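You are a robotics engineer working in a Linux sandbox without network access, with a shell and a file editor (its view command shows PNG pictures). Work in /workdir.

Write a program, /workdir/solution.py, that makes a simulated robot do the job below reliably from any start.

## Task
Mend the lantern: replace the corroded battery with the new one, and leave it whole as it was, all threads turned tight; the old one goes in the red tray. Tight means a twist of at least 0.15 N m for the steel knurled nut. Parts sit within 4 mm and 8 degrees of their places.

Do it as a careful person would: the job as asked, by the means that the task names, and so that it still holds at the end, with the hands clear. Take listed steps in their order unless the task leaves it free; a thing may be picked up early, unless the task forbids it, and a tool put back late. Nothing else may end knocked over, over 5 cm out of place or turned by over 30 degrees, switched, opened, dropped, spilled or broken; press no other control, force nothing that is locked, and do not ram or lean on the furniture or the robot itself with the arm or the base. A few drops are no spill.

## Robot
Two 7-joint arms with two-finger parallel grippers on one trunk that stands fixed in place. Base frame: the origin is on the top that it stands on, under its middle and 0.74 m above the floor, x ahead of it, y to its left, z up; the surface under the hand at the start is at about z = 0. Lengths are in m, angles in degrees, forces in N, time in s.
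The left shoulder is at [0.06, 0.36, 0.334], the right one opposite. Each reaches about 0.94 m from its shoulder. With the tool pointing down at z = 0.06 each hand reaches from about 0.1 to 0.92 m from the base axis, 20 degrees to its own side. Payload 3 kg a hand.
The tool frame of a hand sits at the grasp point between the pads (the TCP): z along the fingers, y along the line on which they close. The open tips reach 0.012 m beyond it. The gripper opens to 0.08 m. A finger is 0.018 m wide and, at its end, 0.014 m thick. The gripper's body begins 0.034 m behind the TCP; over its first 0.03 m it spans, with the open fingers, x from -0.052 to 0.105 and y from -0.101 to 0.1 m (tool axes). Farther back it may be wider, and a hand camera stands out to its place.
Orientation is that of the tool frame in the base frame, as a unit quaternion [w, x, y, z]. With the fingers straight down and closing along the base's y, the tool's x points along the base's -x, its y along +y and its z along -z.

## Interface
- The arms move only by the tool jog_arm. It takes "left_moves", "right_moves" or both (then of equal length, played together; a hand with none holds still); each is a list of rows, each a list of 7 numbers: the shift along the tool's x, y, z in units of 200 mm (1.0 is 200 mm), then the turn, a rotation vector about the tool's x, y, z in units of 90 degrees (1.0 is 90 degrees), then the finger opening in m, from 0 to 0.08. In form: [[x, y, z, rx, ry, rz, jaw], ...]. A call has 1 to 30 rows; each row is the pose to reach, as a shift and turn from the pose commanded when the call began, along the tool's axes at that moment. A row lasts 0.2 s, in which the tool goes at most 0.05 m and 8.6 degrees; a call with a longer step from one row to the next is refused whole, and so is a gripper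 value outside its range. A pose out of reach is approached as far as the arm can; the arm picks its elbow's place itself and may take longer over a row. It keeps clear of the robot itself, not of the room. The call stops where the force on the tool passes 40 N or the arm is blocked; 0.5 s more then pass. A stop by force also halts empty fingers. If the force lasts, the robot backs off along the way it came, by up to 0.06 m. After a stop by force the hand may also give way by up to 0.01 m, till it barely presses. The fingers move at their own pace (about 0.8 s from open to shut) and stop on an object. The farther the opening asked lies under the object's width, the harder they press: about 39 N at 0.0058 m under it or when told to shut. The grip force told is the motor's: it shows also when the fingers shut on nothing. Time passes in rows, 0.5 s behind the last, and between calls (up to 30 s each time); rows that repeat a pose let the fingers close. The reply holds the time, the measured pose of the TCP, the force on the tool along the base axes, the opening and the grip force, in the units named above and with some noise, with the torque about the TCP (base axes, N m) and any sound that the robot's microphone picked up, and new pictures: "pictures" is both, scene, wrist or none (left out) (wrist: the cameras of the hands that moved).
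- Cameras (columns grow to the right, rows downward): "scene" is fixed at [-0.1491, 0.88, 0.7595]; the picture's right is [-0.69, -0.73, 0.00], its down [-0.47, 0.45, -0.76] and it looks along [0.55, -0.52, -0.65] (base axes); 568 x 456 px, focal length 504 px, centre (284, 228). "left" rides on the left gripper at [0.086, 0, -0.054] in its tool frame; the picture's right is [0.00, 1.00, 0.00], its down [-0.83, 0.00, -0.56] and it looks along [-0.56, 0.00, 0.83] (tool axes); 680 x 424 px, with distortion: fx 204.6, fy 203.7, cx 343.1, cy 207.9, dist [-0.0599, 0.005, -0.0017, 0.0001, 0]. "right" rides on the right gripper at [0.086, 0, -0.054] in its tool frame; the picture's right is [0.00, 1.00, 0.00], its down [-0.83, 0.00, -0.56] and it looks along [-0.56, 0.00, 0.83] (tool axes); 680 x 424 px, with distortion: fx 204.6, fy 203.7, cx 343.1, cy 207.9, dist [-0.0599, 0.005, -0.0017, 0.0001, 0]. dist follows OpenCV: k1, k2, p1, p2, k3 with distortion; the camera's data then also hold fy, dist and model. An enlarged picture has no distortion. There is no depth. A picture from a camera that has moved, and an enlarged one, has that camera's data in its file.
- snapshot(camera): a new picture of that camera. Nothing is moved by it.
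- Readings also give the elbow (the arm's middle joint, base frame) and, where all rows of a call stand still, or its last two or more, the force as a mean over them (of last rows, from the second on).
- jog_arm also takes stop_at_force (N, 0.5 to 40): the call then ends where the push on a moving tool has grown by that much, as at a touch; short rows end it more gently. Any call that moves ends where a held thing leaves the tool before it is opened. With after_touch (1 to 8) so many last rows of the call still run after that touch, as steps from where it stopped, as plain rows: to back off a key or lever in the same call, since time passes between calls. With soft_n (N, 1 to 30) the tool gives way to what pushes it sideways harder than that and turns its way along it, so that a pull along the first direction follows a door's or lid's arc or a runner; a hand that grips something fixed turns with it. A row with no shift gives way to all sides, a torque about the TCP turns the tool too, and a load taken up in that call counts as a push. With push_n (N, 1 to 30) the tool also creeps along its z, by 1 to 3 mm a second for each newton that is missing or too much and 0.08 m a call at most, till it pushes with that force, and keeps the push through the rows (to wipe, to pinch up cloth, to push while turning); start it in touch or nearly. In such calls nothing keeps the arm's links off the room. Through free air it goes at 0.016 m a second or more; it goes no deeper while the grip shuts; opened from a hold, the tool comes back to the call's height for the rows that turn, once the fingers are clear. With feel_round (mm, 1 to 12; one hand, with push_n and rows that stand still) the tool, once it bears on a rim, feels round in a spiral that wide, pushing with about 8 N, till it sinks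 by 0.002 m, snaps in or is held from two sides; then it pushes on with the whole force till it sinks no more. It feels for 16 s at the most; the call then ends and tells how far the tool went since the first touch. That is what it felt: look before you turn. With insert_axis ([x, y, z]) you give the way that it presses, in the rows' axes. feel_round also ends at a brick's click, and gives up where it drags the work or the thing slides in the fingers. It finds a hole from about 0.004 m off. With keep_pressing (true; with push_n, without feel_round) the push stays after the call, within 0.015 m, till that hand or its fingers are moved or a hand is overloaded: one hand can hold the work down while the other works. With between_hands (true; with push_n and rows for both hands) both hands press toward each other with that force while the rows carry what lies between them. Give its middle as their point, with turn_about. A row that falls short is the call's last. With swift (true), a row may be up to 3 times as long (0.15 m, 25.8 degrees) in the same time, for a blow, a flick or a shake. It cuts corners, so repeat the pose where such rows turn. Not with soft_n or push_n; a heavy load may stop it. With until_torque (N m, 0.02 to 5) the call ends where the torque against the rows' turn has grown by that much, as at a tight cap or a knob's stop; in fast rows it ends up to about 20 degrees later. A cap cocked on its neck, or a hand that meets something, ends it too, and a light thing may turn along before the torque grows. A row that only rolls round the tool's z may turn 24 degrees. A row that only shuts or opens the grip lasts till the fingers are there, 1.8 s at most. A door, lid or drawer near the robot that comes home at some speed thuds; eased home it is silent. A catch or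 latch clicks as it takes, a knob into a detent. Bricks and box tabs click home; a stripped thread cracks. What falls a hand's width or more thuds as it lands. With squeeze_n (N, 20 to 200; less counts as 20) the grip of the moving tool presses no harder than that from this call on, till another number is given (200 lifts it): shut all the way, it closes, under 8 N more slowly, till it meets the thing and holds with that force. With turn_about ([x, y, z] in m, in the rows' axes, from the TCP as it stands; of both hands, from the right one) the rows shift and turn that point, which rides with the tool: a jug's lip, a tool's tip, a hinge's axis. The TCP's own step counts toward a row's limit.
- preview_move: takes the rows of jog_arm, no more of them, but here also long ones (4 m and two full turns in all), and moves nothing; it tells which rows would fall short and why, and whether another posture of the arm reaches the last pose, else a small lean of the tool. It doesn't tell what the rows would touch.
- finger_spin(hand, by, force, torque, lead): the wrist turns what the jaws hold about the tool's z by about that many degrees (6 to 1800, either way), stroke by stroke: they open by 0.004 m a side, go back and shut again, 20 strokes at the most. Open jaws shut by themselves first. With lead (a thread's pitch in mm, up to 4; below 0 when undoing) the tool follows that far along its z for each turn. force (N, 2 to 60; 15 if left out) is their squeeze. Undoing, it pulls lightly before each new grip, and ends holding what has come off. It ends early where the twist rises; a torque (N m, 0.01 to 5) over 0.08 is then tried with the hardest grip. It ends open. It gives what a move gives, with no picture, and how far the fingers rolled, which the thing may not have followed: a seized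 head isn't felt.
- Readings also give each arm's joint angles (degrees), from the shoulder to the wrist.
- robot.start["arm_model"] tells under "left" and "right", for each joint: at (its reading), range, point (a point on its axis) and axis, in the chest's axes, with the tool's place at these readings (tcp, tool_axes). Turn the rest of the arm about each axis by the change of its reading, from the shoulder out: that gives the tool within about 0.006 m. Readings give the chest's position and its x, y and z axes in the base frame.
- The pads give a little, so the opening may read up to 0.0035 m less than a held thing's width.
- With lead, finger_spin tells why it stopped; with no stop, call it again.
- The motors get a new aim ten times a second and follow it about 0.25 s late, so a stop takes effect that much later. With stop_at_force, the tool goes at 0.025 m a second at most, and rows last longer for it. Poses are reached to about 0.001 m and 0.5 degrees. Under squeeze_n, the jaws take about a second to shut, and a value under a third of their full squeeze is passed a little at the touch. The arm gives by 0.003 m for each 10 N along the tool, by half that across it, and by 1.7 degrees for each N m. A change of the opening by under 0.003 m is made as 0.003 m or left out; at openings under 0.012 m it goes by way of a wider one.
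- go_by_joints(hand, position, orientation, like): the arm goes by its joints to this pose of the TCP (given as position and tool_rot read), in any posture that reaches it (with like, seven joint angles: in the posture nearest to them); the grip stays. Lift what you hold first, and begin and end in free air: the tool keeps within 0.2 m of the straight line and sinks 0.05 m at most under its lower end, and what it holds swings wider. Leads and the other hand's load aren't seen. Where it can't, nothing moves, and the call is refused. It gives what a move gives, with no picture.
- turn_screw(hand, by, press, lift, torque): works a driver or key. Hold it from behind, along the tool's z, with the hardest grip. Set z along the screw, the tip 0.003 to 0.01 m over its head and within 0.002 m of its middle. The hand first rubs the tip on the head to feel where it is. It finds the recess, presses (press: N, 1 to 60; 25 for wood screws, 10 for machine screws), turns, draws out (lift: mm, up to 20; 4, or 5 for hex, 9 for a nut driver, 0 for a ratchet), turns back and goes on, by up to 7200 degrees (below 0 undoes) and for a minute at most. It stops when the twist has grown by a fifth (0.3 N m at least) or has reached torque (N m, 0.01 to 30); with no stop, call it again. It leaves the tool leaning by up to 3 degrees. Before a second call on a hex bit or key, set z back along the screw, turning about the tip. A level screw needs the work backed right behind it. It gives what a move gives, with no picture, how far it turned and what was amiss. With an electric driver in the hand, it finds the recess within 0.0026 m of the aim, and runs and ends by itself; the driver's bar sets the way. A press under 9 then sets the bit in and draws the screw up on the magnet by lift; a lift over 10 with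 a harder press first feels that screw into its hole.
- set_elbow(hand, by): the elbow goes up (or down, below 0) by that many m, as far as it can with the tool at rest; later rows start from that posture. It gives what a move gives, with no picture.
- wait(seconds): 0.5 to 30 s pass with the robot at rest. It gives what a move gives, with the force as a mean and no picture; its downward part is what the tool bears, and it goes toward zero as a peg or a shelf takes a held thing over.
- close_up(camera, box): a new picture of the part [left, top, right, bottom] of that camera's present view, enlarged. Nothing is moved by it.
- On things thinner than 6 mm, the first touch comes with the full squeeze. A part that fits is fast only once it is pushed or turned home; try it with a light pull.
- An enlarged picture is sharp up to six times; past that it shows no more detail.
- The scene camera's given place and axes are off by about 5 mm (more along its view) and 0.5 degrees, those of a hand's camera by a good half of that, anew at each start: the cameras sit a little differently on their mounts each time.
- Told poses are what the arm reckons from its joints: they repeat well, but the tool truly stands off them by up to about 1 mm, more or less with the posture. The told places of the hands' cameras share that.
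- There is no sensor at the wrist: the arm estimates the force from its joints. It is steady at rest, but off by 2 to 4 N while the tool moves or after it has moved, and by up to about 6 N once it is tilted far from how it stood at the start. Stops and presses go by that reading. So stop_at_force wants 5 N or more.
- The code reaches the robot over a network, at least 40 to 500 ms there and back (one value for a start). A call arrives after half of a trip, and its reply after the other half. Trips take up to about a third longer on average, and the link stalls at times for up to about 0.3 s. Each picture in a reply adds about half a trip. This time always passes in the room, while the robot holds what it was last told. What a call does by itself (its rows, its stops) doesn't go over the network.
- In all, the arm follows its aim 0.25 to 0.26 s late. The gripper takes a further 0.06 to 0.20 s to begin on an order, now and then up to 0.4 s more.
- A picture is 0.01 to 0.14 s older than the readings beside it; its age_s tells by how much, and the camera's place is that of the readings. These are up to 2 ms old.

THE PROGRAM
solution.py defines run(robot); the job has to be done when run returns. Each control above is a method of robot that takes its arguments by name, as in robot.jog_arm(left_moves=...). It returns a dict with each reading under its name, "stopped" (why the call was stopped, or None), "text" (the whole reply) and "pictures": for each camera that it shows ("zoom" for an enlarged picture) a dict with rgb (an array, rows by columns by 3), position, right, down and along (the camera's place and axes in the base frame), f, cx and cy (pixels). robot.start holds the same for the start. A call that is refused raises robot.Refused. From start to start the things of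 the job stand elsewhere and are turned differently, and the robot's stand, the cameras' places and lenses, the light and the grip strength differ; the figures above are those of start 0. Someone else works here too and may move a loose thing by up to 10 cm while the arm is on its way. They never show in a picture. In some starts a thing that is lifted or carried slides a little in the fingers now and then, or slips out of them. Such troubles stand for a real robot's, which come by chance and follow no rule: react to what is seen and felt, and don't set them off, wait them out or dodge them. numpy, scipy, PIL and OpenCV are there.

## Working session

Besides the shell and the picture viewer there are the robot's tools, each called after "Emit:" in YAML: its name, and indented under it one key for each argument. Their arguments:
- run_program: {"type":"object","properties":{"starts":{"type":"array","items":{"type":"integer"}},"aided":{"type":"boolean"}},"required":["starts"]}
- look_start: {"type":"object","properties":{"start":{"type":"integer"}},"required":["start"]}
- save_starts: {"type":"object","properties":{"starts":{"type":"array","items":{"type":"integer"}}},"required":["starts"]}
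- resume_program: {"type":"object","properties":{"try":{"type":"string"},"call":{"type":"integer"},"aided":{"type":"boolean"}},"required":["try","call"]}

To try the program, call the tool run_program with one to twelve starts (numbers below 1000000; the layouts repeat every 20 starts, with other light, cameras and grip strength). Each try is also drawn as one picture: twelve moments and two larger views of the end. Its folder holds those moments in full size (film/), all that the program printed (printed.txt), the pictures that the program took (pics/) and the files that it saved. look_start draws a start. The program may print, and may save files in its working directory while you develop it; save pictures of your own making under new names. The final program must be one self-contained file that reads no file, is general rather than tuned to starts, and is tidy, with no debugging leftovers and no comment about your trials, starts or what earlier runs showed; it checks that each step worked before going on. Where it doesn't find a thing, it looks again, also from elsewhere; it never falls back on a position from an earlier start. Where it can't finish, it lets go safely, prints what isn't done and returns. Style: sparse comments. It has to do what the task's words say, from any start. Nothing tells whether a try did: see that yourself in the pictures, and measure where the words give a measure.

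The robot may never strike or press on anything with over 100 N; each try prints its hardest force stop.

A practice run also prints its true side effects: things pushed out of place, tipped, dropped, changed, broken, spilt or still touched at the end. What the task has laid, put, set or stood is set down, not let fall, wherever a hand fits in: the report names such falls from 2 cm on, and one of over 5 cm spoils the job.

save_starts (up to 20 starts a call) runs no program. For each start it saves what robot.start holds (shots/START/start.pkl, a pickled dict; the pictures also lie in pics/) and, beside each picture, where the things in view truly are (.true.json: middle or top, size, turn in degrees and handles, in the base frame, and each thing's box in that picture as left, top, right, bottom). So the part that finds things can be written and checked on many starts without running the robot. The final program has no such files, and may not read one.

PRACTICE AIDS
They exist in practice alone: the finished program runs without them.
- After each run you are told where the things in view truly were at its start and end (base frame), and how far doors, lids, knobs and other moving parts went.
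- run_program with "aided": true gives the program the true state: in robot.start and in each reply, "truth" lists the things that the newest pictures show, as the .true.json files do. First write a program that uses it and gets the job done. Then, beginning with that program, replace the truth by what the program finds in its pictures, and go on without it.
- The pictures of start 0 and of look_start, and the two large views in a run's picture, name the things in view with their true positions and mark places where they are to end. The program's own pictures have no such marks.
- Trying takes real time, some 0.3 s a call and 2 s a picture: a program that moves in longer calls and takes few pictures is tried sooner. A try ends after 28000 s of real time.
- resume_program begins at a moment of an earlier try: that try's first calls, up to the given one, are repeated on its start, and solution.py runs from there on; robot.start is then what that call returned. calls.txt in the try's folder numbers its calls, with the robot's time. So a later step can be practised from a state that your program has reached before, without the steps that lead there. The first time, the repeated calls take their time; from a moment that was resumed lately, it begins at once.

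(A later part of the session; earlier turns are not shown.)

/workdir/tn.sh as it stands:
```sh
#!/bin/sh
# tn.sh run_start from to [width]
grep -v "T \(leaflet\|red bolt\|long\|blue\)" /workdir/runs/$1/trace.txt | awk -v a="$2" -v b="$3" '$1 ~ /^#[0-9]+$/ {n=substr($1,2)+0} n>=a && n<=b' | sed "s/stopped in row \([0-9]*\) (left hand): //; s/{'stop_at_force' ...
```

Emit:
run_program:
  starts: [179,180,192,193,194,195,196,197,198,199,200,211]

```text
start 179: the program ran to its end; ended at 1144 s after 501 calls; force stops 0; side effects: none; picture: runs/036_start179/film.png
truly, at the start (base frame, m): orange lantern middle [0.235, 0.379, 0.074], turned -84.0 degrees; new battery middle [0.209, 0.224, 0.053], turned -120.0 degrees; lantern hood middle [0.258, 0.381, 0.101], turned -84.0 degrees; lantern handle middle [0.258, 0.381, 0.147], turned -84.0 degrees; steel knurled nut middle [0.253, 0.424, 0.138], turned -84.0 degrees; steel knurled nut middle [0.263, 0.339, 0.138], turned -84.0 degrees; scrap tray top [0.272, 0.555, 0.004], turned -92.0 degrees; leaflet middle [0.582, -0.12, 0.133], turned -90.0 degrees; red tray middle [0.272, 0.555, 0.015], turned -92.0 degrees; long valve cover middle [0.398, 0.03, 0.007], turned -90.0 degrees; leaflet middle [0.57, 0.365, 0.133], turned -85.0 degrees; red bolt carton middle [0.408, 0.284, 0.01], turned -98.0 degrees
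truly, at the end (base frame, m): orange lantern middle [0.236, 0.38, 0.074], turned -84.0 degrees; new battery middle [0.259, 0.382, 0.058], turned -84.0 degrees; lantern hood middle [0.259, 0.382, 0.101], turned -83.0 degrees; lantern handle middle [0.258, 0.383, 0.147], turned -84.0 degrees; steel knurled nut middle [0.254, 0.425, 0.138], turned -95.0 degrees; steel knurled nut middle [0.264, 0.34, 0.138], turned 149.0 degrees; corroded battery middle [0.294, 0.573, 0.057], turned -75.0 degrees; scrap tray top [0.272, 0.555, 0.004], turned -92.0 degrees; red bolt carton middle [0.408, 0.284, 0.01], turned -98.0 degrees; red tray middle [0.272, 0.555, 0.015], turned -92.0 degrees; leaflet middle [0.57, 0.365, 0.133], turned -85.0 degrees; plate pack middle [0.371, -0.416, 0.06], turned -90.0 degrees; plate pack middle [0.371, -0.478, 0.06], turned -90.0 degrees; plate pack middle [0.265, -0.416, 0.06], turned -90.0 degrees; plate pack middle [0.265, -0.478, 0.06], turned -90.0 degrees; drying board middle [0.318, -0.478, 0.01], turned -90.0 degrees
truly, parts that move: flat brown box inner wall turns from 90 (shut) to 0 (open) degrees: 0 at the start, 0 to 0 on the way, 0 at the end; flat brown box right front ear turns from 90 (shut) to 0 (open) degrees: -0 at the start, -0 to -0 on the way, -0 at the end; flat brown box wall top turns from 90 (shut) to 0 (open) degrees: -0 at the start, -0 to -0 on the way, -0 at the end; flat brown box front wall turns from 90 (shut) to 0 (open) degrees: -0 at the start, -0 to -0 on the way, -0 at the end; flat brown box right side turns from 90 (shut) to 0 (open) degrees: -0 at the start, -0 to -0 on the way, -0 at the end
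!! #307 the nut is not where it was
!! #334 stopped in row 2 (left hand): the held thing left the tool; 
t=1144 calls=501

start 180: the program ran to its end; ended at 1330 s after 548 calls; force stops 0; side effects: none; picture: runs/036_start180/film.png
truly, at the start (base frame, m): orange lantern middle [0.285, 0.407, 0.074], turned -96.0 degrees; new battery middle [0.262, 0.219, 0.053], turned -92.0 degrees; lantern hood middle [0.308, 0.405, 0.101], turned -96.0 degrees; lantern handle middle [0.308, 0.405, 0.147], turned -96.0 degrees; steel knurled nut middle [0.313, 0.447, 0.138], turned -96.0 degrees; steel knurled nut middle [0.304, 0.362, 0.138], turned -96.0 degrees; scrap tray top [0.312, 0.608, 0.004], turned -81.0 degrees; leaflet middle [0.546, 0.417, 0.133], turned -90.0 degrees; leaflet middle [0.582, -0.12, 0.133], turned -90.0 degrees; long valve cover middle [0.398, 0.03, 0.007], turned -90.0 degrees; red tray middle [0.312, 0.608, 0.015], turned -81.0 degrees; refilled battery middle [0.298, -0.12, 0.058], turned -90.0 degrees; rubber valve cap middle [0.283, 0.048, 0.006], turned -90.0 degrees; rubber valve cap middle [0.283, 0.094, 0.006], turned -90.0 degrees; rubber valve cap middle [0.283, 0.002, 0.006], turned -90.0 degrees; red bolt carton middle [0.408, 0.284, 0.01], turned -98.0 degrees
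truly, at the end (base frame, m): orange lantern middle [0.287, 0.408, 0.074], turned -96.0 degrees; new battery middle [0.311, 0.406, 0.058], turned -96.0 degrees; lantern hood middle [0.309, 0.407, 0.101], turned -96.0 degrees; lantern handle middle [0.309, 0.406, 0.147], turned -95.0 degrees; steel knurled nut middle [0.314, 0.449, 0.138], turned 59.0 degrees; steel knurled nut middle [0.305, 0.363, 0.138], turned 84.0 degrees; corroded battery middle [0.312, 0.606, 0.057], turned -75.0 degrees; scrap tray top [0.312, 0.608, 0.004], turned -81.0 degrees; leaflet middle [0.546, 0.417, 0.133], turned -90.0 degrees; red bolt carton middle [0.408, 0.284, 0.01], turned -98.0 degrees; plate pack middle [0.371, -0.416, 0.06], turned -90.0 degrees; plate pack middle [0.371, -0.478, 0.06], turned -90.0 degrees; red tray middle [0.312, 0.608, 0.015], turned -81.0 degrees; plate pack middle [0.265, -0.416, 0.06], turned -90.0 degrees; plate pack middle [0.265, -0.478, 0.06], turned -90.0 degrees; drying board middle [0.318, -0.478, 0.01], turned -90.0 degrees
truly, parts that move: flat brown box inner wall turns from 90 (shut) to 0 (open) degrees: 0 at the start, 0 to 0 on the way, 0 at the end; flat brown box right front ear turns from 90 (shut) to 0 (open) degrees: -0 at the start, -0 to -0 on the way, -0 at the end; flat brown box wall top turns from 90 (shut) to 0 (open) degrees: -0 at the start, -0 to -0 on the way, -0 at the end; flat brown box front wall turns from 90 (shut) to 0 (open) degrees: -0 at the start, -0 to -0 on the way, -0 at the end; flat brown box right side turns from 90 (shut) to 0 (open) degrees: -0 at the start, -0 to -0 on the way, -0 at the end; flat brown box left front ear turns from 90 (shut) to 0 (open) degrees: -0 at the start, -0 to -0 on the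 way, -0 at the end; flat brown box left side turns from 90 (shut) to 0 (open) degrees: -0 at the start, -0 to -0 on the way, -0 at the end
!! #256 the hand met something at the contact bridge
!! #267 the contact bridge is not where it was
t=1329 calls=548

start 192: the program ran to its end; ended at 991 s after 476 calls; force stops 0; side effects: none; picture: runs/036_start192/film.png
truly, at the start (base frame, m): orange lantern middle [0.298, 0.413, 0.074], turned -79.0 degrees; new battery middle [0.331, 0.223, 0.053], turned -84.0 degrees; lantern hood middle [0.321, 0.417, 0.101], turned -79.0 degrees; lantern handle middle [0.321, 0.417, 0.147], turned -79.0 degrees; steel knurled nut middle [0.313, 0.459, 0.138], turned -79.0 degrees; steel knurled nut middle [0.329, 0.375, 0.138], turned -79.0 degrees; scrap tray top [0.295, 0.578, 0.004], turned -67.0 degrees; leaflet middle [0.582, -0.12, 0.133], turned -90.0 degrees; leaflet middle [0.549, 0.468, 0.133], turned -91.0 degrees; long valve cover middle [0.398, 0.03, 0.007], turned -90.0 degrees; red tray middle [0.295, 0.578, 0.015], turned -67.0 degrees; red bolt carton middle [0.408, 0.284, 0.01], turned -98.0 degrees; rubber valve cap middle [0.283, 0.094, 0.006], turned -90.0 degrees; rubber valve cap middle [0.283, 0.048, 0.006], turned -90.0 degrees; rubber valve cap middle [0.283, 0.002, 0.006], turned -90.0 degrees; refilled battery middle [0.298, -0.12, 0.058], turned -90.0 degrees
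truly, at the end (base frame, m): orange lantern middle [0.3, 0.415, 0.074], turned -80.0 degrees; new battery middle [0.323, 0.419, 0.058], turned -80.0 degrees; lantern hood middle [0.322, 0.418, 0.101], turned -80.0 degrees; lantern handle middle [0.321, 0.418, 0.147], turned -79.0 degrees; steel knurled nut middle [0.314, 0.461, 0.138], turned 88.0 degrees; steel knurled nut middle [0.33, 0.377, 0.138], turned 115.0 degrees; corroded battery middle [0.295, 0.576, 0.057], turned -75.0 degrees; scrap tray top [0.295, 0.578, 0.004], turned -67.0 degrees; leaflet middle [0.549, 0.468, 0.133], turned -91.0 degrees; red bolt carton middle [0.408, 0.284, 0.01], turned -98.0 degrees; red tray middle [0.295, 0.578, 0.015], turned -67.0 degrees; plate pack middle [0.371, -0.416, 0.06], turned -90.0 degrees; plate pack middle [0.371, -0.478, 0.06], turned -90.0 degrees; plate pack middle [0.265, -0.416, 0.06], turned -90.0 degrees; plate pack middle [0.265, -0.478, 0.06], turned -90.0 degrees; drying board middle [0.318, -0.478, 0.01], turned -90.0 degrees
truly, parts that move: flat brown box inner wall turns from 90 (shut) to 0 (open) degrees: 0 at the start, 0 to 0 on the way, 0 at the end; flat brown box right front ear turns from 90 (shut) to 0 (open) degrees: -0 at the start, -0 to -0 on the way, -0 at the end; flat brown box wall top turns from 90 (shut) to 0 (open) degrees: -0 at the start, -0 to -0 on the way, -0 at the end; flat brown box front wall turns from 90 (shut) to 0 (open) degrees: -0 at the start, -0 to -0 on the way, -0 at the end; flat brown box right side turns from 90 (shut) to 0 (open) degrees: -0 at the start, -0 to -0 on the way, -0 at the end; flat brown box left front ear turns from 90 (shut) to 0 (open) degrees: -0 at the start, -0 to -0 on the way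, -0 at the end
t=991 calls=476

start 193: the program ran to its end; ended at 1039 s after 460 calls; force stops 0; side effects: none; picture: runs/036_start193/film.png
truly, at the start (base frame, m): orange lantern middle [0.286, 0.422, 0.074], turned -92.0 degrees; new battery middle [0.234, 0.224, 0.053], turned -85.0 degrees; lantern hood middle [0.309, 0.422, 0.101], turned -92.0 degrees; lantern handle middle [0.309, 0.422, 0.147], turned -92.0 degrees; steel knurled nut middle [0.31, 0.465, 0.138], turned -92.0 degrees; steel knurled nut middle [0.307, 0.379, 0.138], turned -92.0 degrees; scrap tray top [0.151, 0.612, 0.004], turned -69.0 degrees; leaflet middle [0.582, -0.12, 0.133], turned -90.0 degrees; leaflet middle [0.583, 0.347, 0.133], turned -90.0 degrees; long valve cover middle [0.398, 0.03, 0.007], turned -90.0 degrees; red bolt carton middle [0.408, 0.284, 0.01], turned -98.0 degrees; red tray middle [0.151, 0.612, 0.015], turned -69.0 degrees; refilled battery middle [0.298, -0.12, 0.058], turned -90.0 degrees
truly, at the end (base frame, m): orange lantern middle [0.285, 0.424, 0.074], turned -92.0 degrees; new battery middle [0.308, 0.423, 0.058], turned -93.0 degrees; contact bridge middle [0.308, 0.424, 0.111], turned -93.0 degrees; lantern hood middle [0.308, 0.423, 0.101], turned -92.0 degrees; lantern handle middle [0.307, 0.423, 0.147], turned -92.0 degrees; steel knurled nut middle [0.31, 0.466, 0.138], turned 108.0 degrees; steel knurled nut middle [0.306, 0.38, 0.138], turned 15.0 degrees; corroded battery middle [0.155, 0.629, 0.057], turned -78.0 degrees; leaflet middle [0.583, 0.347, 0.133], turned -90.0 degrees; red bolt carton middle [0.408, 0.284, 0.01], turned -98.0 degrees; plate pack middle [0.371, -0.416, 0.06], turned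 -90.0 degrees; plate pack middle [0.371, -0.478, 0.06], turned -90.0 degrees; plate pack middle [0.265, -0.416, 0.06], turned -90.0 degrees; plate pack middle [0.265, -0.478, 0.06], turned -90.0 degrees; red tray middle [0.151, 0.612, 0.015], turned -69.0 degrees; drying board middle [0.318, -0.478, 0.01], turned -90.0 degrees
truly, parts that move: flat brown box inner wall turns from 90 (shut) to 0 (open) degrees: 0 at the start, 0 to 0 on the way, 0 at the end; flat brown box right front ear turns from 90 (shut) to 0 (open) degrees: -0 at the start, -0 to -0 on the way, -0 at the end; flat brown box wall top turns from 90 (shut) to 0 (open) degrees: -0 at the start, -0 to -0 on the way, -0 at the end; flat brown box front wall turns from 90 (shut) to 0 (open) degrees: -0 at the start, -0 to -0 on the way, -0 at the end; flat brown box right side turns from 90 (shut) to 0 (open) degrees: -0 at the start, -0 to -0 on the way, -0 at the end
t=1039 calls=460

start 194: the program ran to its end; ended at 1170 s after 478 calls; force stops 0; side effects: none; picture: runs/036_start194/film.png
truly, at the start (base frame, m): orange lantern middle [0.272, 0.408, 0.074], turned -89.0 degrees; new battery middle [0.196, 0.293, 0.053], turned -72.0 degrees; lantern hood middle [0.295, 0.409, 0.101], turned -89.0 degrees; lantern handle middle [0.295, 0.409, 0.147], turned -89.0 degrees; steel knurled nut middle [0.295, 0.452, 0.138], turned -89.0 degrees; steel knurled nut middle [0.296, 0.366, 0.138], turned -89.0 degrees; scrap tray top [0.187, 0.575, 0.004], turned -71.0 degrees; leaflet middle [0.582, -0.12, 0.133], turned -90.0 degrees; leaflet middle [0.601, 0.381, 0.133], turned -96.0 degrees; red tray middle [0.187, 0.575, 0.015], turned -71.0 degrees; long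 valve cover middle [0.398, 0.03, 0.007], turned -90.0 degrees; red bolt carton middle [0.408, 0.284, 0.01], turned -98.0 degrees; rubber valve cap middle [0.283, 0.048, 0.006], turned -90.0 degrees; rubber valve cap middle [0.283, 0.094, 0.006], turned -90.0 degrees; refilled battery middle [0.298, -0.12, 0.058], turned -90.0 degrees; rubber valve cap middle [0.283, 0.002, 0.006], turned -90.0 degrees
truly, at the end (base frame, m): orange lantern middle [0.275, 0.41, 0.074], turned -89.0 degrees; new battery middle [0.298, 0.411, 0.058], turned -90.0 degrees; contact bridge middle [0.298, 0.41, 0.111], turned -89.0 degrees; lantern hood middle [0.297, 0.411, 0.101], turned -90.0 degrees; lantern handle middle [0.297, 0.41, 0.147], turned -89.0 degrees; steel knurled nut middle [0.297, 0.453, 0.138], turned 99.0 degrees; steel knurled nut middle [0.298, 0.367, 0.138], turned 35.0 degrees; corroded battery middle [0.206, 0.585, 0.057], turned -80.0 degrees; scrap tray top [0.187, 0.575, 0.004], turned -71.0 degrees; red bolt carton middle [0.408, 0.284, 0.01], turned -98.0 degrees; leaflet middle [0.601, 0.381, 0.133], turned -96.0 degrees; plate pack middle [0.371, -0.416, 0.06], turned -90.0 degrees; plate pack middle [0.371, -0.478, 0.06], turned -90.0 degrees; plate pack middle [0.265, -0.416, 0.06], turned -90.0 degrees; red tray middle [0.187, 0.575, 0.015], turned -71.0 degrees; plate pack middle [0.265, -0.478, 0.06], turned -90.0 degrees
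truly, parts that move: flat brown box inner wall turns from 90 (shut) to 0 (open) degrees: 0 at the start, 0 to 0 on the way, 0 at the end; flat brown box right front ear turns from 90 (shut) to 0 (open) degrees: -0 at the start, -0 to -0 on the way, -0 at the end; flat brown box wall top turns from 90 (shut) to 0 (open) degrees: -0 at the start, -0 to -0 on the way, -0 at the end
t=1170 calls=478

start 195: the program ran to its end; ended at 1123 s after 503 calls; force stops 6, the hardest at 96 N; side effects: none; picture: runs/036_start195/film.png
truly, at the start (base frame, m): orange lantern middle [0.23, 0.386, 0.074], turned -63.0 degrees; new battery middle [0.21, 0.269, 0.053], turned -87.0 degrees; lantern hood middle [0.251, 0.396, 0.101], turned -63.0 degrees; lantern handle middle [0.251, 0.396, 0.147], turned -63.0 degrees; steel knurled nut middle [0.231, 0.435, 0.138], turned -63.0 degrees; steel knurled nut middle [0.27, 0.358, 0.138], turned -63.0 degrees; scrap tray top [0.302, 0.586, 0.004], turned -119.0 degrees; leaflet middle [0.582, -0.12, 0.133], turned -90.0 degrees; leaflet middle [0.593, 0.419, 0.133], turned -88.0 degrees; long valve cover middle [0.398, 0.03, 0.007], turned -90.0 degrees; red tray middle [0.302, 0.586, 0.015], turned -119.0 degrees; refilled battery middle [0.298, -0.12, 0.058], turned -90.0 degrees; red bolt carton middle [0.408, 0.284, 0.01], turned -98.0 degrees; rubber valve cap middle [0.283, 0.002, 0.006], turned -90.0 degrees; rubber valve cap middle [0.283, 0.048, 0.006], turned -90.0 degrees
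truly, at the end (base frame, m): orange lantern middle [0.436, 0.663, 0.074], turned 80.0 degrees; new battery middle [0.413, 0.668, 0.058], turned 80.0 degrees; lantern hood middle [0.413, 0.667, 0.101], turned 80.0 degrees; lantern handle middle [0.414, 0.668, 0.147], turned 80.0 degrees; steel knurled nut middle [0.421, 0.71, 0.138], turned 68.0 degrees; steel knurled nut middle [0.365, 0.29, 0.007], turned 93.0 degrees; corroded battery middle [0.304, 0.584, 0.057], turned -75.0 degrees; scrap tray top [0.302, 0.586, 0.004], turned -119.0 degrees; blue gauge carton middle [0.368, 0.82, 0.01], turned -86.0 degrees; red tray middle [0.302, 0.586, 0.015], turned -119.0 degrees; plate pack middle [0.371, -0.416, 0.06], turned -90.0 degrees; flat brown box right front ear middle [0.288, 0.821, 0.002], turned to -0.0 degrees (shut 90.0, open 0.0); plate pack middle [0.371, -0.478, 0.06], turned -90.0 degrees; plate pack middle [0.265, -0.416, 0.06], turned -90.0 degrees; plate pack middle [0.265, -0.478, 0.06], turned -90.0 degrees; leaflet middle [0.571, 0.98, 0.133], turned -90.0 degrees
truly, parts that move: flat brown box inner wall turns from 90 (shut) to 0 (open) degrees: 0 at the start, 0 to 0 on the way, 0 at the end; flat brown box right front ear turns from 90 (shut) to 0 (open) degrees: -0 at the start, -0 to -0 on the way, -0 at the end; flat brown box wall top turns from 90 (shut) to 0 (open) degrees: -0 at the start, -0 to -0 on the way, -0 at the end; flat brown box right side turns from 90 (shut) to 0 (open) degrees: -0 at the start, -0 to -0 on the way, -0 at the end; flat brown box front wall turns from 90 (shut) to 0 (open) degrees: -0 at the start, -0 to -0 on the way, -0 at the end; flat brown box left front ear turns from 90 (shut) to 0 (open) degrees: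 -0 at the start, -0 to -0 on the way, -0 at the end
!! #151 stopped in row 8 (left hand): the held thing left the tool; 
!! #305 no grip on the hood
!! #311 the hood is not where it was
!! #464 the nut is not where it was
!! #488 the hand met something on its way
!! #489 stopped in row 5 (left hand): the force on the tool passed i
!! #490 stopped in row 3 (left hand): the force on the tool passed i
!! #491 stopped in row 7 (left hand): the force on the tool passed i
!! #492 stopped in row 3 (left hand): the force on the tool passed i
!! #493 the arm fell short
!! #494 stopped in row 4 (left hand): the force on the tool passed i
!! #495 the arm fell short
!! #496 stopped in row 3 (left hand): the force on the tool passed i
!! #496 stopped in row 3 (left hand): the force on the tool passed i
Stopped: stopped in row 3 (left hand): the force on the tool passed its limit at 96 N (the readings are from after the stop); the commanded pose is now the measured one. Not done: fit and tighten the nuts; stand the lantern back; lift the hand clear
!! #498 the hand met something on its way
t=1123 calls=503

start 196: the program ran to its end; ended at 1084 s after 515 calls; force stops 1, the hardest at 40 N; side effects: none; picture: runs/036_start196/film.png
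truly, at the start (base frame, m): orange lantern middle [0.275, 0.367, 0.074], turned -109.0 degrees; new battery middle [0.265, 0.213, 0.053], turned -88.0 degrees; lantern hood middle [0.297, 0.359, 0.101], turned -109.0 degrees; lantern handle middle [0.297, 0.359, 0.147], turned -109.0 degrees; steel knurled nut middle [0.311, 0.4, 0.138], turned -109.0 degrees; steel knurled nut middle [0.283, 0.319, 0.138], turned -109.0 degrees; scrap tray top [0.303, 0.58, 0.004], turned -56.0 degrees; leaflet middle [0.582, -0.12, 0.133], turned -90.0 degrees; long valve cover middle [0.398, 0.03, 0.007], turned -90.0 degrees; leaflet middle [0.607, 0.396, 0.133], turned -86.0 degrees; red bolt carton middle [0.408, 0.284, 0.01], turned -98.0 degrees; red tray middle [0.303, 0.58, 0.015], turned -56.0 degrees; rubber valve cap middle [0.283, 0.094, 0.006], turned -90.0 degrees; rubber valve cap middle [0.283, 0.048, 0.006], turned -90.0 degrees; rubber valve cap middle [0.283, 0.002, 0.006], turned -90.0 degrees; refilled battery middle [0.298, -0.12, 0.058], turned -90.0 degrees
truly, at the end (base frame, m): orange lantern middle [0.275, 0.369, 0.074], turned -110.0 degrees; new battery middle [0.297, 0.362, 0.058], turned -110.0 degrees; lantern hood middle [0.296, 0.361, 0.101], turned -110.0 degrees; lantern handle middle [0.297, 0.361, 0.147], turned -110.0 degrees; steel knurled nut middle [0.312, 0.402, 0.138], turned 66.0 degrees; steel knurled nut middle [0.282, 0.321, 0.138], turned -105.0 degrees; corroded battery middle [0.303, 0.58, 0.057], turned 14.0 degrees; scrap tray top [0.303, 0.58, 0.004], turned -56.0 degrees; red bolt carton middle [0.408, 0.284, 0.01], turned -98.0 degrees; plate pack middle [0.371, -0.416, 0.06], turned -90.0 degrees; leaflet middle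 [0.607, 0.396, 0.133], turned -86.0 degrees; plate pack middle [0.371, -0.478, 0.06], turned -90.0 degrees; plate pack middle [0.265, -0.416, 0.06], turned -90.0 degrees; plate pack middle [0.265, -0.478, 0.06], turned -90.0 degrees; red tray middle [0.303, 0.58, 0.015], turned -56.0 degrees; rubber valve cap middle [0.283, 0.094, 0.006], turned -90.0 degrees
truly, parts that move: flat brown box inner wall turns from 90 (shut) to 0 (open) degrees: 0 at the start, 0 to 0 on the way, 0 at the end; flat brown box right front ear turns from 90 (shut) to 0 (open) degrees: -0 at the start, -0 to -0 on the way, -0 at the end; flat brown box wall top turns from 90 (shut) to 0 (open) degrees: -0 at the start, -0 to -0 on the way, -0 at the end; flat brown box front wall turns from 90 (shut) to 0 (open) degrees: -0 at the start, -0 to -0 on the way, -0 at the end; flat brown box right side turns from 90 (shut) to 0 (open) degrees: -0 at the start, -0 to -0 on the way, -0 at the end; flat brown box left front ear turns from 90 (shut) to 0 (open) degrees: -0 at the start, -0 to -0 on the way, -0 at the end; flat brown box left side turns from 90 (shut) to 0 (open) degrees: -0 at the start, -0 to -0 on the way, -0 at the end
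!! #210 stopped in row 18 (left hand): the force on the tool passed 
!! #324 the nut is not where it was
t=1084 calls=515

start 197: the program ran to its end; ended at 1109 s after 503 calls; force stops 0; side effects: none; picture: runs/036_start197/film.png
truly, at the start (base frame, m): orange lantern middle [0.241, 0.414, 0.074], turned -98.0 degrees; new battery middle [0.216, 0.307, 0.053], turned -78.0 degrees; lantern hood middle [0.264, 0.411, 0.101], turned -98.0 degrees; lantern handle middle [0.264, 0.411, 0.147], turned -98.0 degrees; steel knurled nut middle [0.27, 0.454, 0.138], turned -98.0 degrees; steel knurled nut middle [0.258, 0.368, 0.138], turned -98.0 degrees; scrap tray top [0.247, 0.627, 0.004], turned -61.0 degrees; leaflet middle [0.582, -0.12, 0.133], turned -90.0 degrees; leaflet middle [0.567, 0.328, 0.133], turned -96.0 degrees; long valve cover middle [0.398, 0.03, 0.007], turned -90.0 degrees; red bolt carton middle [0.408, 0.284, 0.01], turned -98.0 degrees
truly, at the end (base frame, m): orange lantern middle [0.244, 0.415, 0.074], turned -98.0 degrees; new battery middle [0.267, 0.413, 0.058], turned -98.0 degrees; contact bridge middle [0.266, 0.413, 0.111], turned -98.0 degrees; lantern hood middle [0.266, 0.412, 0.101], turned -98.0 degrees; lantern handle middle [0.266, 0.412, 0.147], turned -98.0 degrees; steel knurled nut middle [0.273, 0.455, 0.138], turned 130.0 degrees; steel knurled nut middle [0.261, 0.37, 0.138], turned -62.0 degrees; corroded battery middle [0.25, 0.625, 0.057], turned -75.0 degrees; scrap tray top [0.247, 0.627, 0.004], turned -61.0 degrees; red bolt carton middle [0.408, 0.284, 0.01], turned -98.0 degrees; leaflet middle [0.567, 0.328, 0.133], turned -96.0 degrees; plate pack middle [0.371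, -0.416, 0.06], turned -90.0 degrees; plate pack middle [0.371, -0.478, 0.06], turned -90.0 degrees; plate pack middle [0.265, -0.416, 0.06], turned -90.0 degrees; plate pack middle [0.265, -0.478, 0.06], turned -90.0 degrees; red tray middle [0.247, 0.627, 0.015], turned -61.0 degrees
truly, parts that move: flat brown box inner wall turns from 90 (shut) to 0 (open) degrees: 0 at the start, 0 to 0 on the way, 0 at the end; flat brown box right front ear turns from 90 (shut) to 0 (open) degrees: -0 at the start, -0 to -0 on the way, -0 at the end; flat brown box wall top turns from 90 (shut) to 0 (open) degrees: -0 at the start, -0 to -0 on the way, -0 at the end; flat brown box front wall turns from 90 (shut) to 0 (open) degrees: -0 at the start, -0 to -0 on the way, -0 at the end
t=1108 calls=503

start 198: the program ran to its end; ended at 1116 s after 559 calls; force stops 0; side effects: none; picture: runs/036_start198/film.png
truly, at the start (base frame, m): orange lantern middle [0.246, 0.354, 0.074], turned -71.0 degrees; new battery middle [0.276, 0.231, 0.053], turned -122.0 degrees; lantern hood middle [0.268, 0.362, 0.101], turned -71.0 degrees; lantern handle middle [0.268, 0.362, 0.147], turned -71.0 degrees; steel knurled nut middle [0.254, 0.402, 0.138], turned -71.0 degrees; steel knurled nut middle [0.282, 0.321, 0.138], turned -71.0 degrees; scrap tray top [0.302, 0.508, 0.004], turned -89.0 degrees; leaflet middle [0.604, 0.448, 0.133], turned -92.0 degrees; red tray middle [0.302, 0.508, 0.015], turned -89.0 degrees; leaflet middle [0.582, -0.12, 0.133], turned -90.0 degrees; long valve cover middle [0.398, 0.03, 0.007], turned -90.0 degrees; rubber valve cap middle [0.283, 0.094, 0.006], turned -90.0 degrees; red bolt carton middle [0.408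, 0.284, 0.01], turned -98.0 degrees; rubber valve cap middle [0.283, 0.048, 0.006], turned -90.0 degrees; rubber valve cap middle [0.283, 0.002, 0.006], turned -90.0 degrees
truly, at the end (base frame, m): orange lantern middle [0.409, 0.402, 0.074], turned -120.0 degrees; new battery middle [0.428, 0.391, 0.058], turned -120.0 degrees; contact bridge middle [0.428, 0.391, 0.111], turned -120.0 degrees; lantern hood middle [0.429, 0.391, 0.101], turned -120.0 degrees; lantern handle middle [0.428, 0.391, 0.147], turned -120.0 degrees; steel knurled nut middle [0.45, 0.428, 0.138], turned 80.0 degrees; steel knurled nut middle [0.407, 0.354, 0.138], turned 51.0 degrees; corroded battery middle [0.322, 0.516, 0.057], turned -90.0 degrees; scrap tray top [0.302, 0.508, 0.004], turned -89.0 degrees; plate pack middle [0.371, -0.416, 0.06], turned -90.0 degrees; plate pack middle [0.371, -0.478, 0.06], turned -90.0 degrees; plate pack middle [0.265, -0.416, 0.06], turned -90.0 degrees; plate pack middle [0.265, -0.478, 0.06], turned -90.0 degrees; drying board middle [0.318, -0.478, 0.01], turned -90.0 degrees
truly, parts that move: flat brown box inner wall turns from 90 (shut) to 0 (open) degrees: 0 at the start, 0 to 0 on the way, 0 at the end; flat brown box right front ear turns from 90 (shut) to 0 (open) degrees: -0 at the start, -0 to -0 on the way, -0 at the end; flat brown box wall top turns from 90 (shut) to 0 (open) degrees: -0 at the start, -0 to -0 on the way, -0 at the end; flat brown box front wall turns from 90 (shut) to 0 (open) degrees: -0 at the start, -0 to -0 on the way, -0 at the end; flat brown box left front ear turns from 90 (shut) to 0 (open) degrees: -0 at the start, -0 to -0 on the way, -0 at the end
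!! #269 the arm fell short
!! #273 the arm fell short
!! #277 the arm fell short
!! #281 the arm fell short
!! #285 the arm fell short
!! #289 the arm fell short
!! #293 the arm fell short
!! #297 the arm fell short
!! #525 no grip on the lantern is in reach
!! #528 no grip on the lantern is in reach
!! #531 no grip on the lantern is in reach
!! #534 no grip on the lantern is in reach
!! #537 no grip on the lantern is in reach
!! #540 no grip on the lantern is in reach
!! #543 no grip on the lantern is in reach
!! #546 no grip on the lantern is in reach
!! #549 no grip on the lantern is in reach
!! #552 no grip on the lantern is in reach
!! #552 no grip on the lantern is in reach
Stopped: no grip on the lantern is in reach. Not done: stand the lantern back; lift the hand clear
t=1116 calls=559

start 199: the program ran to its end; ended at 1150 s after 531 calls; force stops 0; side effects: none; picture: runs/036_start199/film.png
truly, at the start (base frame, m): orange lantern middle [0.235, 0.379, 0.074], turned -84.0 degrees; new battery middle [0.209, 0.224, 0.053], turned -120.0 degrees; lantern hood middle [0.258, 0.381, 0.101], turned -84.0 degrees; lantern handle middle [0.258, 0.381, 0.147], turned -84.0 degrees; steel knurled nut middle [0.253, 0.424, 0.138], turned -84.0 degrees; steel knurled nut middle [0.263, 0.339, 0.138], turned -84.0 degrees; scrap tray top [0.272, 0.555, 0.004], turned -92.0 degrees; leaflet middle [0.582, -0.12, 0.133], turned -90.0 degrees; leaflet middle [0.57, 0.365, 0.133], turned -85.0 degrees; long valve cover middle [0.398, 0.03, 0.007], turned -90.0 degrees; red bolt carton middle [0.408, 0.284, 0.01], turned -98.0 degrees; rubber valve cap middle [0.283, 0.094, 0.006], turned -90.0 degrees; rubber valve cap middle [0.283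, 0.048, 0.006], turned -90.0 degrees; rubber valve cap middle [0.283, 0.002, 0.006], turned -90.0 degrees; red tray middle [0.272, 0.555, 0.015], turned -92.0 degrees; refilled battery middle [0.298, -0.12, 0.058], turned -90.0 degrees
truly, at the end (base frame, m): orange lantern middle [0.234, 0.379, 0.074], turned -84.0 degrees; new battery middle [0.257, 0.382, 0.058], turned -84.0 degrees; lantern hood middle [0.257, 0.382, 0.101], turned -84.0 degrees; lantern handle middle [0.256, 0.382, 0.147], turned -84.0 degrees; steel knurled nut middle [0.252, 0.424, 0.138], turned 70.0 degrees; steel knurled nut middle [0.262, 0.339, 0.138], turned 99.0 degrees; corroded battery middle [0.292, 0.576, 0.057], turned -75.0 degrees; scrap tray top [0.272, 0.555, 0.004], turned -92.0 degrees; red bolt carton middle [0.408, 0.284, 0.01], turned -98.0 degrees; red tray middle [0.272, 0.555, 0.015], turned -92.0 degrees; leaflet middle [0.57, 0.365, 0.133], turned -85.0 degrees; plate pack middle [0.371, -0.416, 0.06], turned -90.0 degrees; plate pack middle [0.371, -0.478, 0.06], turned -90.0 degrees; plate pack middle [0.265, -0.416, 0.06], turned -90.0 degrees; plate pack middle [0.265, -0.478, 0.06], turned -90.0 degrees; drying board middle [0.318, -0.478, 0.01], turned -90.0 degrees
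truly, parts that move: flat brown box right front ear turns from 90 (shut) to 0 (open) degrees: -0 at the start, -0 to -0 on the way, -0 at the end; flat brown box inner wall turns from 90 (shut) to 0 (open) degrees: 0 at the start, 0 to 0 on the way, 0 at the end; flat brown box wall top turns from 90 (shut) to 0 (open) degrees: -0 at the start, -0 to -0 on the way, -0 at the end; flat brown box front wall turns from 90 (shut) to 0 (open) degrees: -0 at the start, -0 to -0 on the way, -0 at the end; flat brown box right side turns from 90 (shut) to 0 (open) degrees: -0 at the start, -0 to -0 on the way, -0 at the end
!! #395 the nut is not where it was
t=1150 calls=531

start 200: the program ran to its end; ended at 1053 s after 484 calls; force stops 0; side effects: none; picture: runs/036_start200/film.png
truly, at the start (base frame, m): orange lantern middle [0.286, 0.407, 0.074], turned -96.0 degrees; new battery middle [0.262, 0.219, 0.053], turned -92.0 degrees; lantern hood middle [0.308, 0.405, 0.101], turned -96.0 degrees; lantern handle middle [0.308, 0.405, 0.147], turned -96.0 degrees; steel knurled nut middle [0.313, 0.447, 0.138], turned -96.0 degrees; steel knurled nut middle [0.304, 0.362, 0.138], turned -96.0 degrees; scrap tray top [0.312, 0.608, 0.004], turned -81.0 degrees; leaflet middle [0.582, -0.12, 0.133], turned -90.0 degrees; long valve cover middle [0.398, 0.03, 0.007], turned -90.0 degrees; leaflet middle [0.547, 0.417, 0.133], turned -90.0 degrees; red tray middle [0.312, 0.608, 0.015], turned -81.0 degrees; refilled battery middle [0.298, -0.12, 0.058], turned -90.0 degrees; rubber valve cap middle [0.283, 0.002, 0.006], turned -90.0 degrees; rubber valve cap middle [0.283, 0.048, 0.006], turned -90.0 degrees; rubber valve cap middle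 [0.283, 0.094, 0.006], turned -90.0 degrees; rubber valve cap middle [0.233, 0.002, 0.006], turned -90.0 degrees
truly, at the end (base frame, m): orange lantern middle [0.286, 0.408, 0.074], turned -96.0 degrees; new battery middle [0.31, 0.405, 0.058], turned -95.0 degrees; contact bridge middle [0.309, 0.405, 0.111], turned -96.0 degrees; lantern hood middle [0.309, 0.404, 0.101], turned -96.0 degrees; lantern handle middle [0.308, 0.406, 0.147], turned -96.0 degrees; steel knurled nut middle [0.313, 0.448, 0.138], turned 85.0 degrees; steel knurled nut middle [0.305, 0.363, 0.138], turned 90.0 degrees; corroded battery middle [0.313, 0.607, 0.057], turned -60.0 degrees; scrap tray top [0.312, 0.608, 0.004], turned -81.0 degrees; leaflet middle [0.547, 0.417, 0.133], turned -90.0 degrees; red bolt carton middle [0.408, 0.284, 0.01], turned -98.0 degrees; plate pack middle [0.371, -0.416, 0.06], turned -90.0 degrees; plate pack middle [0.371, -0.478, 0.06], turned -90.0 degrees; red tray middle [0.312, 0.608, 0.015], turned -81.0 degrees; plate pack middle [0.265, -0.416, 0.06], turned -90.0 degrees; plate pack middle [0.265, -0.478, 0.06], turned -90.0 degrees
truly, parts that move: flat brown box inner wall turns from 90 (shut) to 0 (open) degrees: 0 at the start, 0 to 0 on the way, 0 at the end; flat brown box right front ear turns from 90 (shut) to 0 (open) degrees: -0 at the start, -0 to -0 on the way, -0 at the end; flat brown box wall top turns from 90 (shut) to 0 (open) degrees: -0 at the start, -0 to -0 on the way, -0 at the end; flat brown box front wall turns from 90 (shut) to 0 (open) degrees: -0 at the start, -0 to -0 on the way, -0 at the end; flat brown box right side turns from 90 (shut) to 0 (open) degrees: -0 at the start, -0 to -0 on the way, -0 at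 the end; flat brown box back wall turns from 90 (shut) to 0 (open) degrees: -0 at the start, -0 to -0 on the way, -0 at the end; flat brown box left front ear turns from 90 (shut) to 0 (open) degrees: -0 at the start, -0 to -0 on the way, -0 at the end; flat brown box left side turns from 90 (shut) to 0 (open) degrees: -0 at the start, -0 to -0 on the way, -0 at the end
t=1053 calls=484

start 211: the program ran to its end; ended at 990 s after 475 calls; force stops 0; side effects: none; picture: runs/036_start211/film.png
truly, at the start (base frame, m): orange lantern middle [0.287, 0.368, 0.074], turned -81.0 degrees; new battery middle [0.252, 0.224, 0.053], turned -111.0 degrees; lantern hood middle [0.309, 0.372, 0.101], turned -81.0 degrees; lantern handle middle [0.309, 0.372, 0.147], turned -81.0 degrees; steel knurled nut middle [0.303, 0.415, 0.138], turned -81.0 degrees; steel knurled nut middle [0.316, 0.33, 0.138], turned -81.0 degrees; scrap tray top [0.324, 0.636, 0.004], turned -121.0 degrees; leaflet middle [0.582, -0.12, 0.133], turned -90.0 degrees; long valve cover middle [0.398, 0.03, 0.007], turned -90.0 degrees; leaflet middle [0.586, 0.407, 0.133], turned -96.0 degrees; red bolt carton middle [0.408, 0.284, 0.01], turned -98.0 degrees; red tray middle [0.324, 0.636, 0.015], turned -121.0 degrees; rubber valve cap middle [0.283, 0.094, 0.006], turned -90.0 degrees; rubber valve cap middle [0.283, 0.048, 0.006], turned -90.0 degrees; rubber valve cap middle [0.283, 0.002, 0.006], turned -90.0 degrees
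truly, at the end (base frame, m): orange lantern middle [0.287, 0.369, 0.074], turned -82.0 degrees; new battery middle [0.311, 0.373, 0.058], turned -82.0 degrees; contact bridge middle [0.311, 0.373, 0.111], turned -82.0 degrees; lantern hood middle [0.31, 0.373, 0.101], turned -81.0 degrees; lantern handle middle [0.309, 0.373, 0.147], turned -82.0 degrees; steel knurled nut middle [0.304, 0.415, 0.138], turned 105.0 degrees; steel knurled nut middle [0.316, 0.33, 0.138], turned 93.0 degrees; corroded battery middle [0.323, 0.634, 0.057], turned -75.0 degrees; scrap tray top [0.324, 0.636, 0.004], turned -121.0 degrees; red bolt carton middle [0.408, 0.284, 0.01], turned -98.0 degrees; leaflet middle [0.586, 0.407, 0.133], turned -96.0 degrees; plate pack middle [0.371, -0.416, 0.06], turned -90.0 degrees; plate pack middle [0.371, -0.478, 0.06], turned -90.0 degrees; plate pack middle [0.265, -0.416, 0.06], turned -90.0 degrees; plate pack middle [0.265, -0.478, 0.06], turned -90.0 degrees; red tray middle [0.324, 0.636, 0.015], turned -121.0 degrees
truly, parts that move: flat brown box inner wall turns from 90 (shut) to 0 (open) degrees: 0 at the start, 0 to 0 on the way, 0 at the end; flat brown box right front ear turns from 90 (shut) to 0 (open) degrees: -0 at the start, -0 to -0 on the way, -0 at the end; flat brown box wall top turns from 90 (shut) to 0 (open) degrees: -0 at the start, -0 to -0 on the way, -0 at the end; flat brown box front wall turns from 90 (shut) to 0 (open) degrees: -0 at the start, -0 to -0 on the way, -0 at the end; flat brown box right side turns from 90 (shut) to 0 (open) degrees: -0 at the start, -0 to -0 on the way, -0 at the end; flat brown box left front ear turns from 90 (shut) to 0 (open) degrees: -0 at the start, -0 to -0 on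 the way, -0 at the end
t=990 calls=475
```

```bash
cd /workdir && ./tn.sh 036_start195 472 503 165 | grep -v "RECOVER\|FREE_HAND\|close_up\|^!! Trouble stop"
```

```text
  #472 t1049 jog16  [0.3011, 0.1809, 0.33] yaw 46.2 tilt 0.1 f [-1.7, 0.5, -0.1] w 0.0367 q [-34 -83  51]  
    cands nut half 0.13 1.0s [0.73 0.94 r0 [401 369 138]] [0.28 0.47 r1 [399 368 142]] [0.27 0.42 r1 [402 366 142]] [0.26 0.62 r2 [400 279   7]]
EXAMINE nut t1049
  #474 t1056 jog28  [0.4689, 0.3837, 0.3301] yaw -168.9 tilt 0.3 f [-0.3, -0.3, 0.2] w 0.0367 q [-22 -25  18]  
  #476 t1061 jog17  [0.3537, 0.4216, 0.3297] yaw -48.3 tilt 0.3 f [0.8, 0.2, 0.5] w 0.0367 q [-46 -54  30]  
  #478 t1065 jog16  [0.3789, 0.3025, 0.33] yaw 71.7 tilt 0.5 f [0.3, -0.5, 1.7] w 0.0367 q [-52 -68  50]  
    cands nut half 0.025 0.7s [0.37 0.61 r0 [400 369 132]] [0.34 0.55 r1 [402 372 136]] [0.31 0.58 r2 [401 369 132]] [0.30 0.50 r0 [404 369 132]]
REFIT nut t1065
PICK_UP nut t1065
SET_RIGHT nut t1065
    grip regrasp [-0.  0. 15.] w 0.0215 lean 0 effort 5.76 2.3s
    parking [0.3601 0.22   0.    ] rest 0 tip 0 lean 0 cz 0.0 effort 0.00 2.3s
LIFT nut t1065
  #480 t1071 jog5  [0.4001, 0.3685, 0.2001] yaw 80.0 tilt 0.0 f [-0.9, -0.3, 0.6] w 0.0335 q [-65 -56  70]  
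  #481 t1072 jog1 sf15 [0.401, 0.3691, 0.2003] yaw 80.0 tilt 0.1 f [-0.6, -0.4, -0.1] w 0.0335 q [-65 -56  70]  
    fit NUT see [0.4021 0.375  0.125 ] yaw -104.8 tilt 0.0 moved [1.7 6.  0. ] -5.0 share 0.86 
  #483 t1073 jog1  [0.4028, 0.375, 0.1846] yaw 75.0 tilt 0.2 f [-1.5, -1.9, 0.3] w 0.0335 q [-67 -53  73]  
  #484 t1076 jog12 sf7 [0.4026, 0.3748, 0.14] yaw 75.2 tilt 0.2 f [-1.9, -0.4, 1.2] w 0.0335 q [-72 -48  83]  
  #485 t1077 jog2  [0.4027, 0.3749, 0.14] yaw 75.2 tilt 0.1 f [-0.3, 0.1, 0.7] w 0.023 q [-72 -48  83]  
  #486 t1079 jog4  [0.4025, 0.375, 0.1595] yaw 75.2 tilt 0.2 f [-1.3, -0.4, -10.5] w 0.023 q [-70 -51  78]  
SET_DOWN t1079
  #487 t1082 jog6  [0.3609, 0.2206, 0.1802] yaw 60.0 tilt 0.1 f [-0.4, -0.7, -8.4] w 0.023 q [-40 -59  74]  
  #488 t1083 jog4 sf15 [0.3606, 0.2203, 0.1749] yaw 60.2 tilt 0.2 f [-0.9, -0.5, -8.6] w 0.023 q [-40 -58  76] STOP touch  
!! Trouble the hand met something on its way
PARK t1083
    parking [0.3401 0.21   0.    ] rest 0 tip 0 lean 0 cz 0.0 effort 0.00 0.5s
SET_DOWN t1083
  #489 t1085 jog9  [0.3591, 0.2142, 0.163] yaw 45.7 tilt 0.5 f [-0.4, 1.2, -4.6] w 0.023 q [-40 -56  78] STOP the force on the tool passed i stops so far: 1, the har
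!! Trouble the force on the tool passed its limit at 48 N (the readings are from after the stop); the commanded pose is now the measured one
PARK t1085
    parking [0.3801 0.19   0.    ] rest 0 tip 0 lean 0 cz 0.0 effort 0.00 0.6s
SET_DOWN t1085
  #490 t1087 jog4  [0.3616, 0.2107, 0.1635] yaw 47.0 tilt 0.7 f [0.1, 0.5, -3.7] w 0.023 q [-40 -55  78] STOP the force on the tool passed i stops so far: 2, the har
!! Trouble the force on the tool passed its limit at 52 N (the readings are from after the stop); the commanded pose is now the measured one
PARK t1087
    parking [0.3301 0.18   0.    ] rest 0 tip 0 lean 0 cz 0.0 effort 0.00 0.5s
SET_DOWN t1087
  #491 t1090 jog7  [0.3312, 0.1762, 0.1406] yaw -0.7 tilt 2.4 f [0.1, -0.3, -8.1] w 0.0234 q [-31 -50  82] STOP the force on the tool passed i stops so far: 3, the h
!! Trouble the force on the tool passed its limit at 78 N (the readings are from after the stop); the commanded pose is now the measured one
PARK t1090
    parking [0.3301 0.15   0.    ] rest 0 tip 0 lean 0 cz 0.0 effort 0.00 0.5s
SET_DOWN t1090
  #492 t1092 jog4  [0.3321, 0.1741, 0.1396] yaw -0.5 tilt 2.5 f [-3.0, -0.1, -2.6] w 0.023 q [-31 -49  82] STOP the force on the tool passed i stops so far: 4, the h
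!! Trouble the force on the tool passed its limit at 48 N (the readings are from after the stop); the commanded pose is now the measured one
PARK t1092
    parking [0.3901 0.2    0.    ] rest 0 tip 0 lean 0 cz 0.0 effort 0.06 0.5s
SET_DOWN t1092
  #493 t1094 jog7  [0.3919, 0.1982, 0.138] yaw 39.4 tilt 0.5 f [-5.3, -4.0, 15.4] w 0.023 q [-50 -51  88]  stops so far: 4, the hardest at 78 N
!! Trouble the arm fell short
PARK t1094
    parking [0.3501 0.19   0.    ] rest 0 tip 0 lean 0 cz 0.0 effort 0.06 0.6s
SET_DOWN t1094
  #494 t1097 jog4  [0.3567, 0.1917, 0.1403] yaw 60.4 tilt 1.9 f [-0.6, -1.5, -2.4] w 0.023 q [-40 -55  85] STOP the force on the tool passed i stops so far: 5, the h
!! Trouble the force on the tool passed its limit at 44 N (the readings are from after the stop); the commanded pose is now the measured one
PARK t1097
    parking [0.3301 0.16   0.    ] rest 0 tip 0 lean 0 cz 0.0 effort 0.03 0.5s
SET_DOWN t1097
  #495 t1100 jog12  [0.3325, 0.1601, 0.1377] yaw -20.0 tilt 0.6 f [4.6, 1.8, 19.4] w 0.023 q [-32 -44  82]  stops so far: 5, the hardest at 78 N
!! Trouble the arm fell short
PARK t1100
    parking [0.3601 0.15   0.    ] rest 0 tip 0 lean 0 cz 0.0 effort 0.13 0.9s
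SET_DOWN t1100
  #496 t1102 jog4  [0.3322, 0.1592, 0.1378] yaw -20.5 tilt 0.4 f [-1.4, 0.5, -4.4] w 0.023 q [-32 -43  82] STOP the force on the tool passed i stops so far: 6, the h
!! Trouble the force on the tool passed its limit at 96 N (the readings are from after the stop); the commanded pose is now the measured one
!! Trouble the force on the tool passed its limit at 96 N (the readings are from after the stop); the commanded pose is now the measured one
GIVE_UP t1102
PARK t1102
    parking [0.4201 0.7    0.    ] rest 0 tip 0 lean 0 cz 0.0 effort 0.01 0.9s
SET_DOWN t1102
  #497 t1109 jog22  [0.4185, 0.6997, 0.2699] yaw -99.7 tilt 0.2 f [-0.7, 0.6, -9.4] w 0.023 q [-65  -5  21]  stops so far: 6, the hardest at 96 N
  #498 t1116 jog6 sf15 [0.4193, 0.7012, 0.1388] yaw -99.7 tilt 0.8 f [-1.4, 0.6, -5.0] w 0.023 q [-63  11  19] STOP touch  stops so far: 6, the hardest at 96 N
!! Trouble the hand met something on its way
  #499 t1117 jog30 sf6 [0.419, 0.7003, 0.1392] yaw -99.8 tilt 0.7 f [-0.2, -0.2, -7.6] w 0.023 q [-63  11  19] STOP touch  stops so far: 6, the hardest at 96 N
  #500 t1118 jog1  [0.4191, 0.7004, 0.1391] yaw -99.8 tilt 0.6 f [-0.4, -0.7, -8.0] w 0.023 q [-63  11  19]  stops so far: 6, the hardest at 96 N
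  #501 t1120 jog2  [0.4181, 0.7007, 0.1386] yaw -99.8 tilt 0.4 f [-0.6, -0.9, -0.8] w 0.0308 q [-63  10  18]  stops so far: 6, the hardest at 96 N
  #502 t1122 jog5  [0.4178, 0.7005, 0.1781] yaw -99.7 tilt 0.4 f [-0.7, -0.3, -0.4] w 0.0308 q [-63   5  19]  stops so far: 6, the hardest at 96 N
  #503 t1123 jog4  [0.4181, 0.6996, 0.33] yaw -99.8 tilt 0.2 f [-1.2, -0.7, -0.9] w 0.0308 q [-61  -9  17]  stops so far: 6, the hardest at 96 N
```

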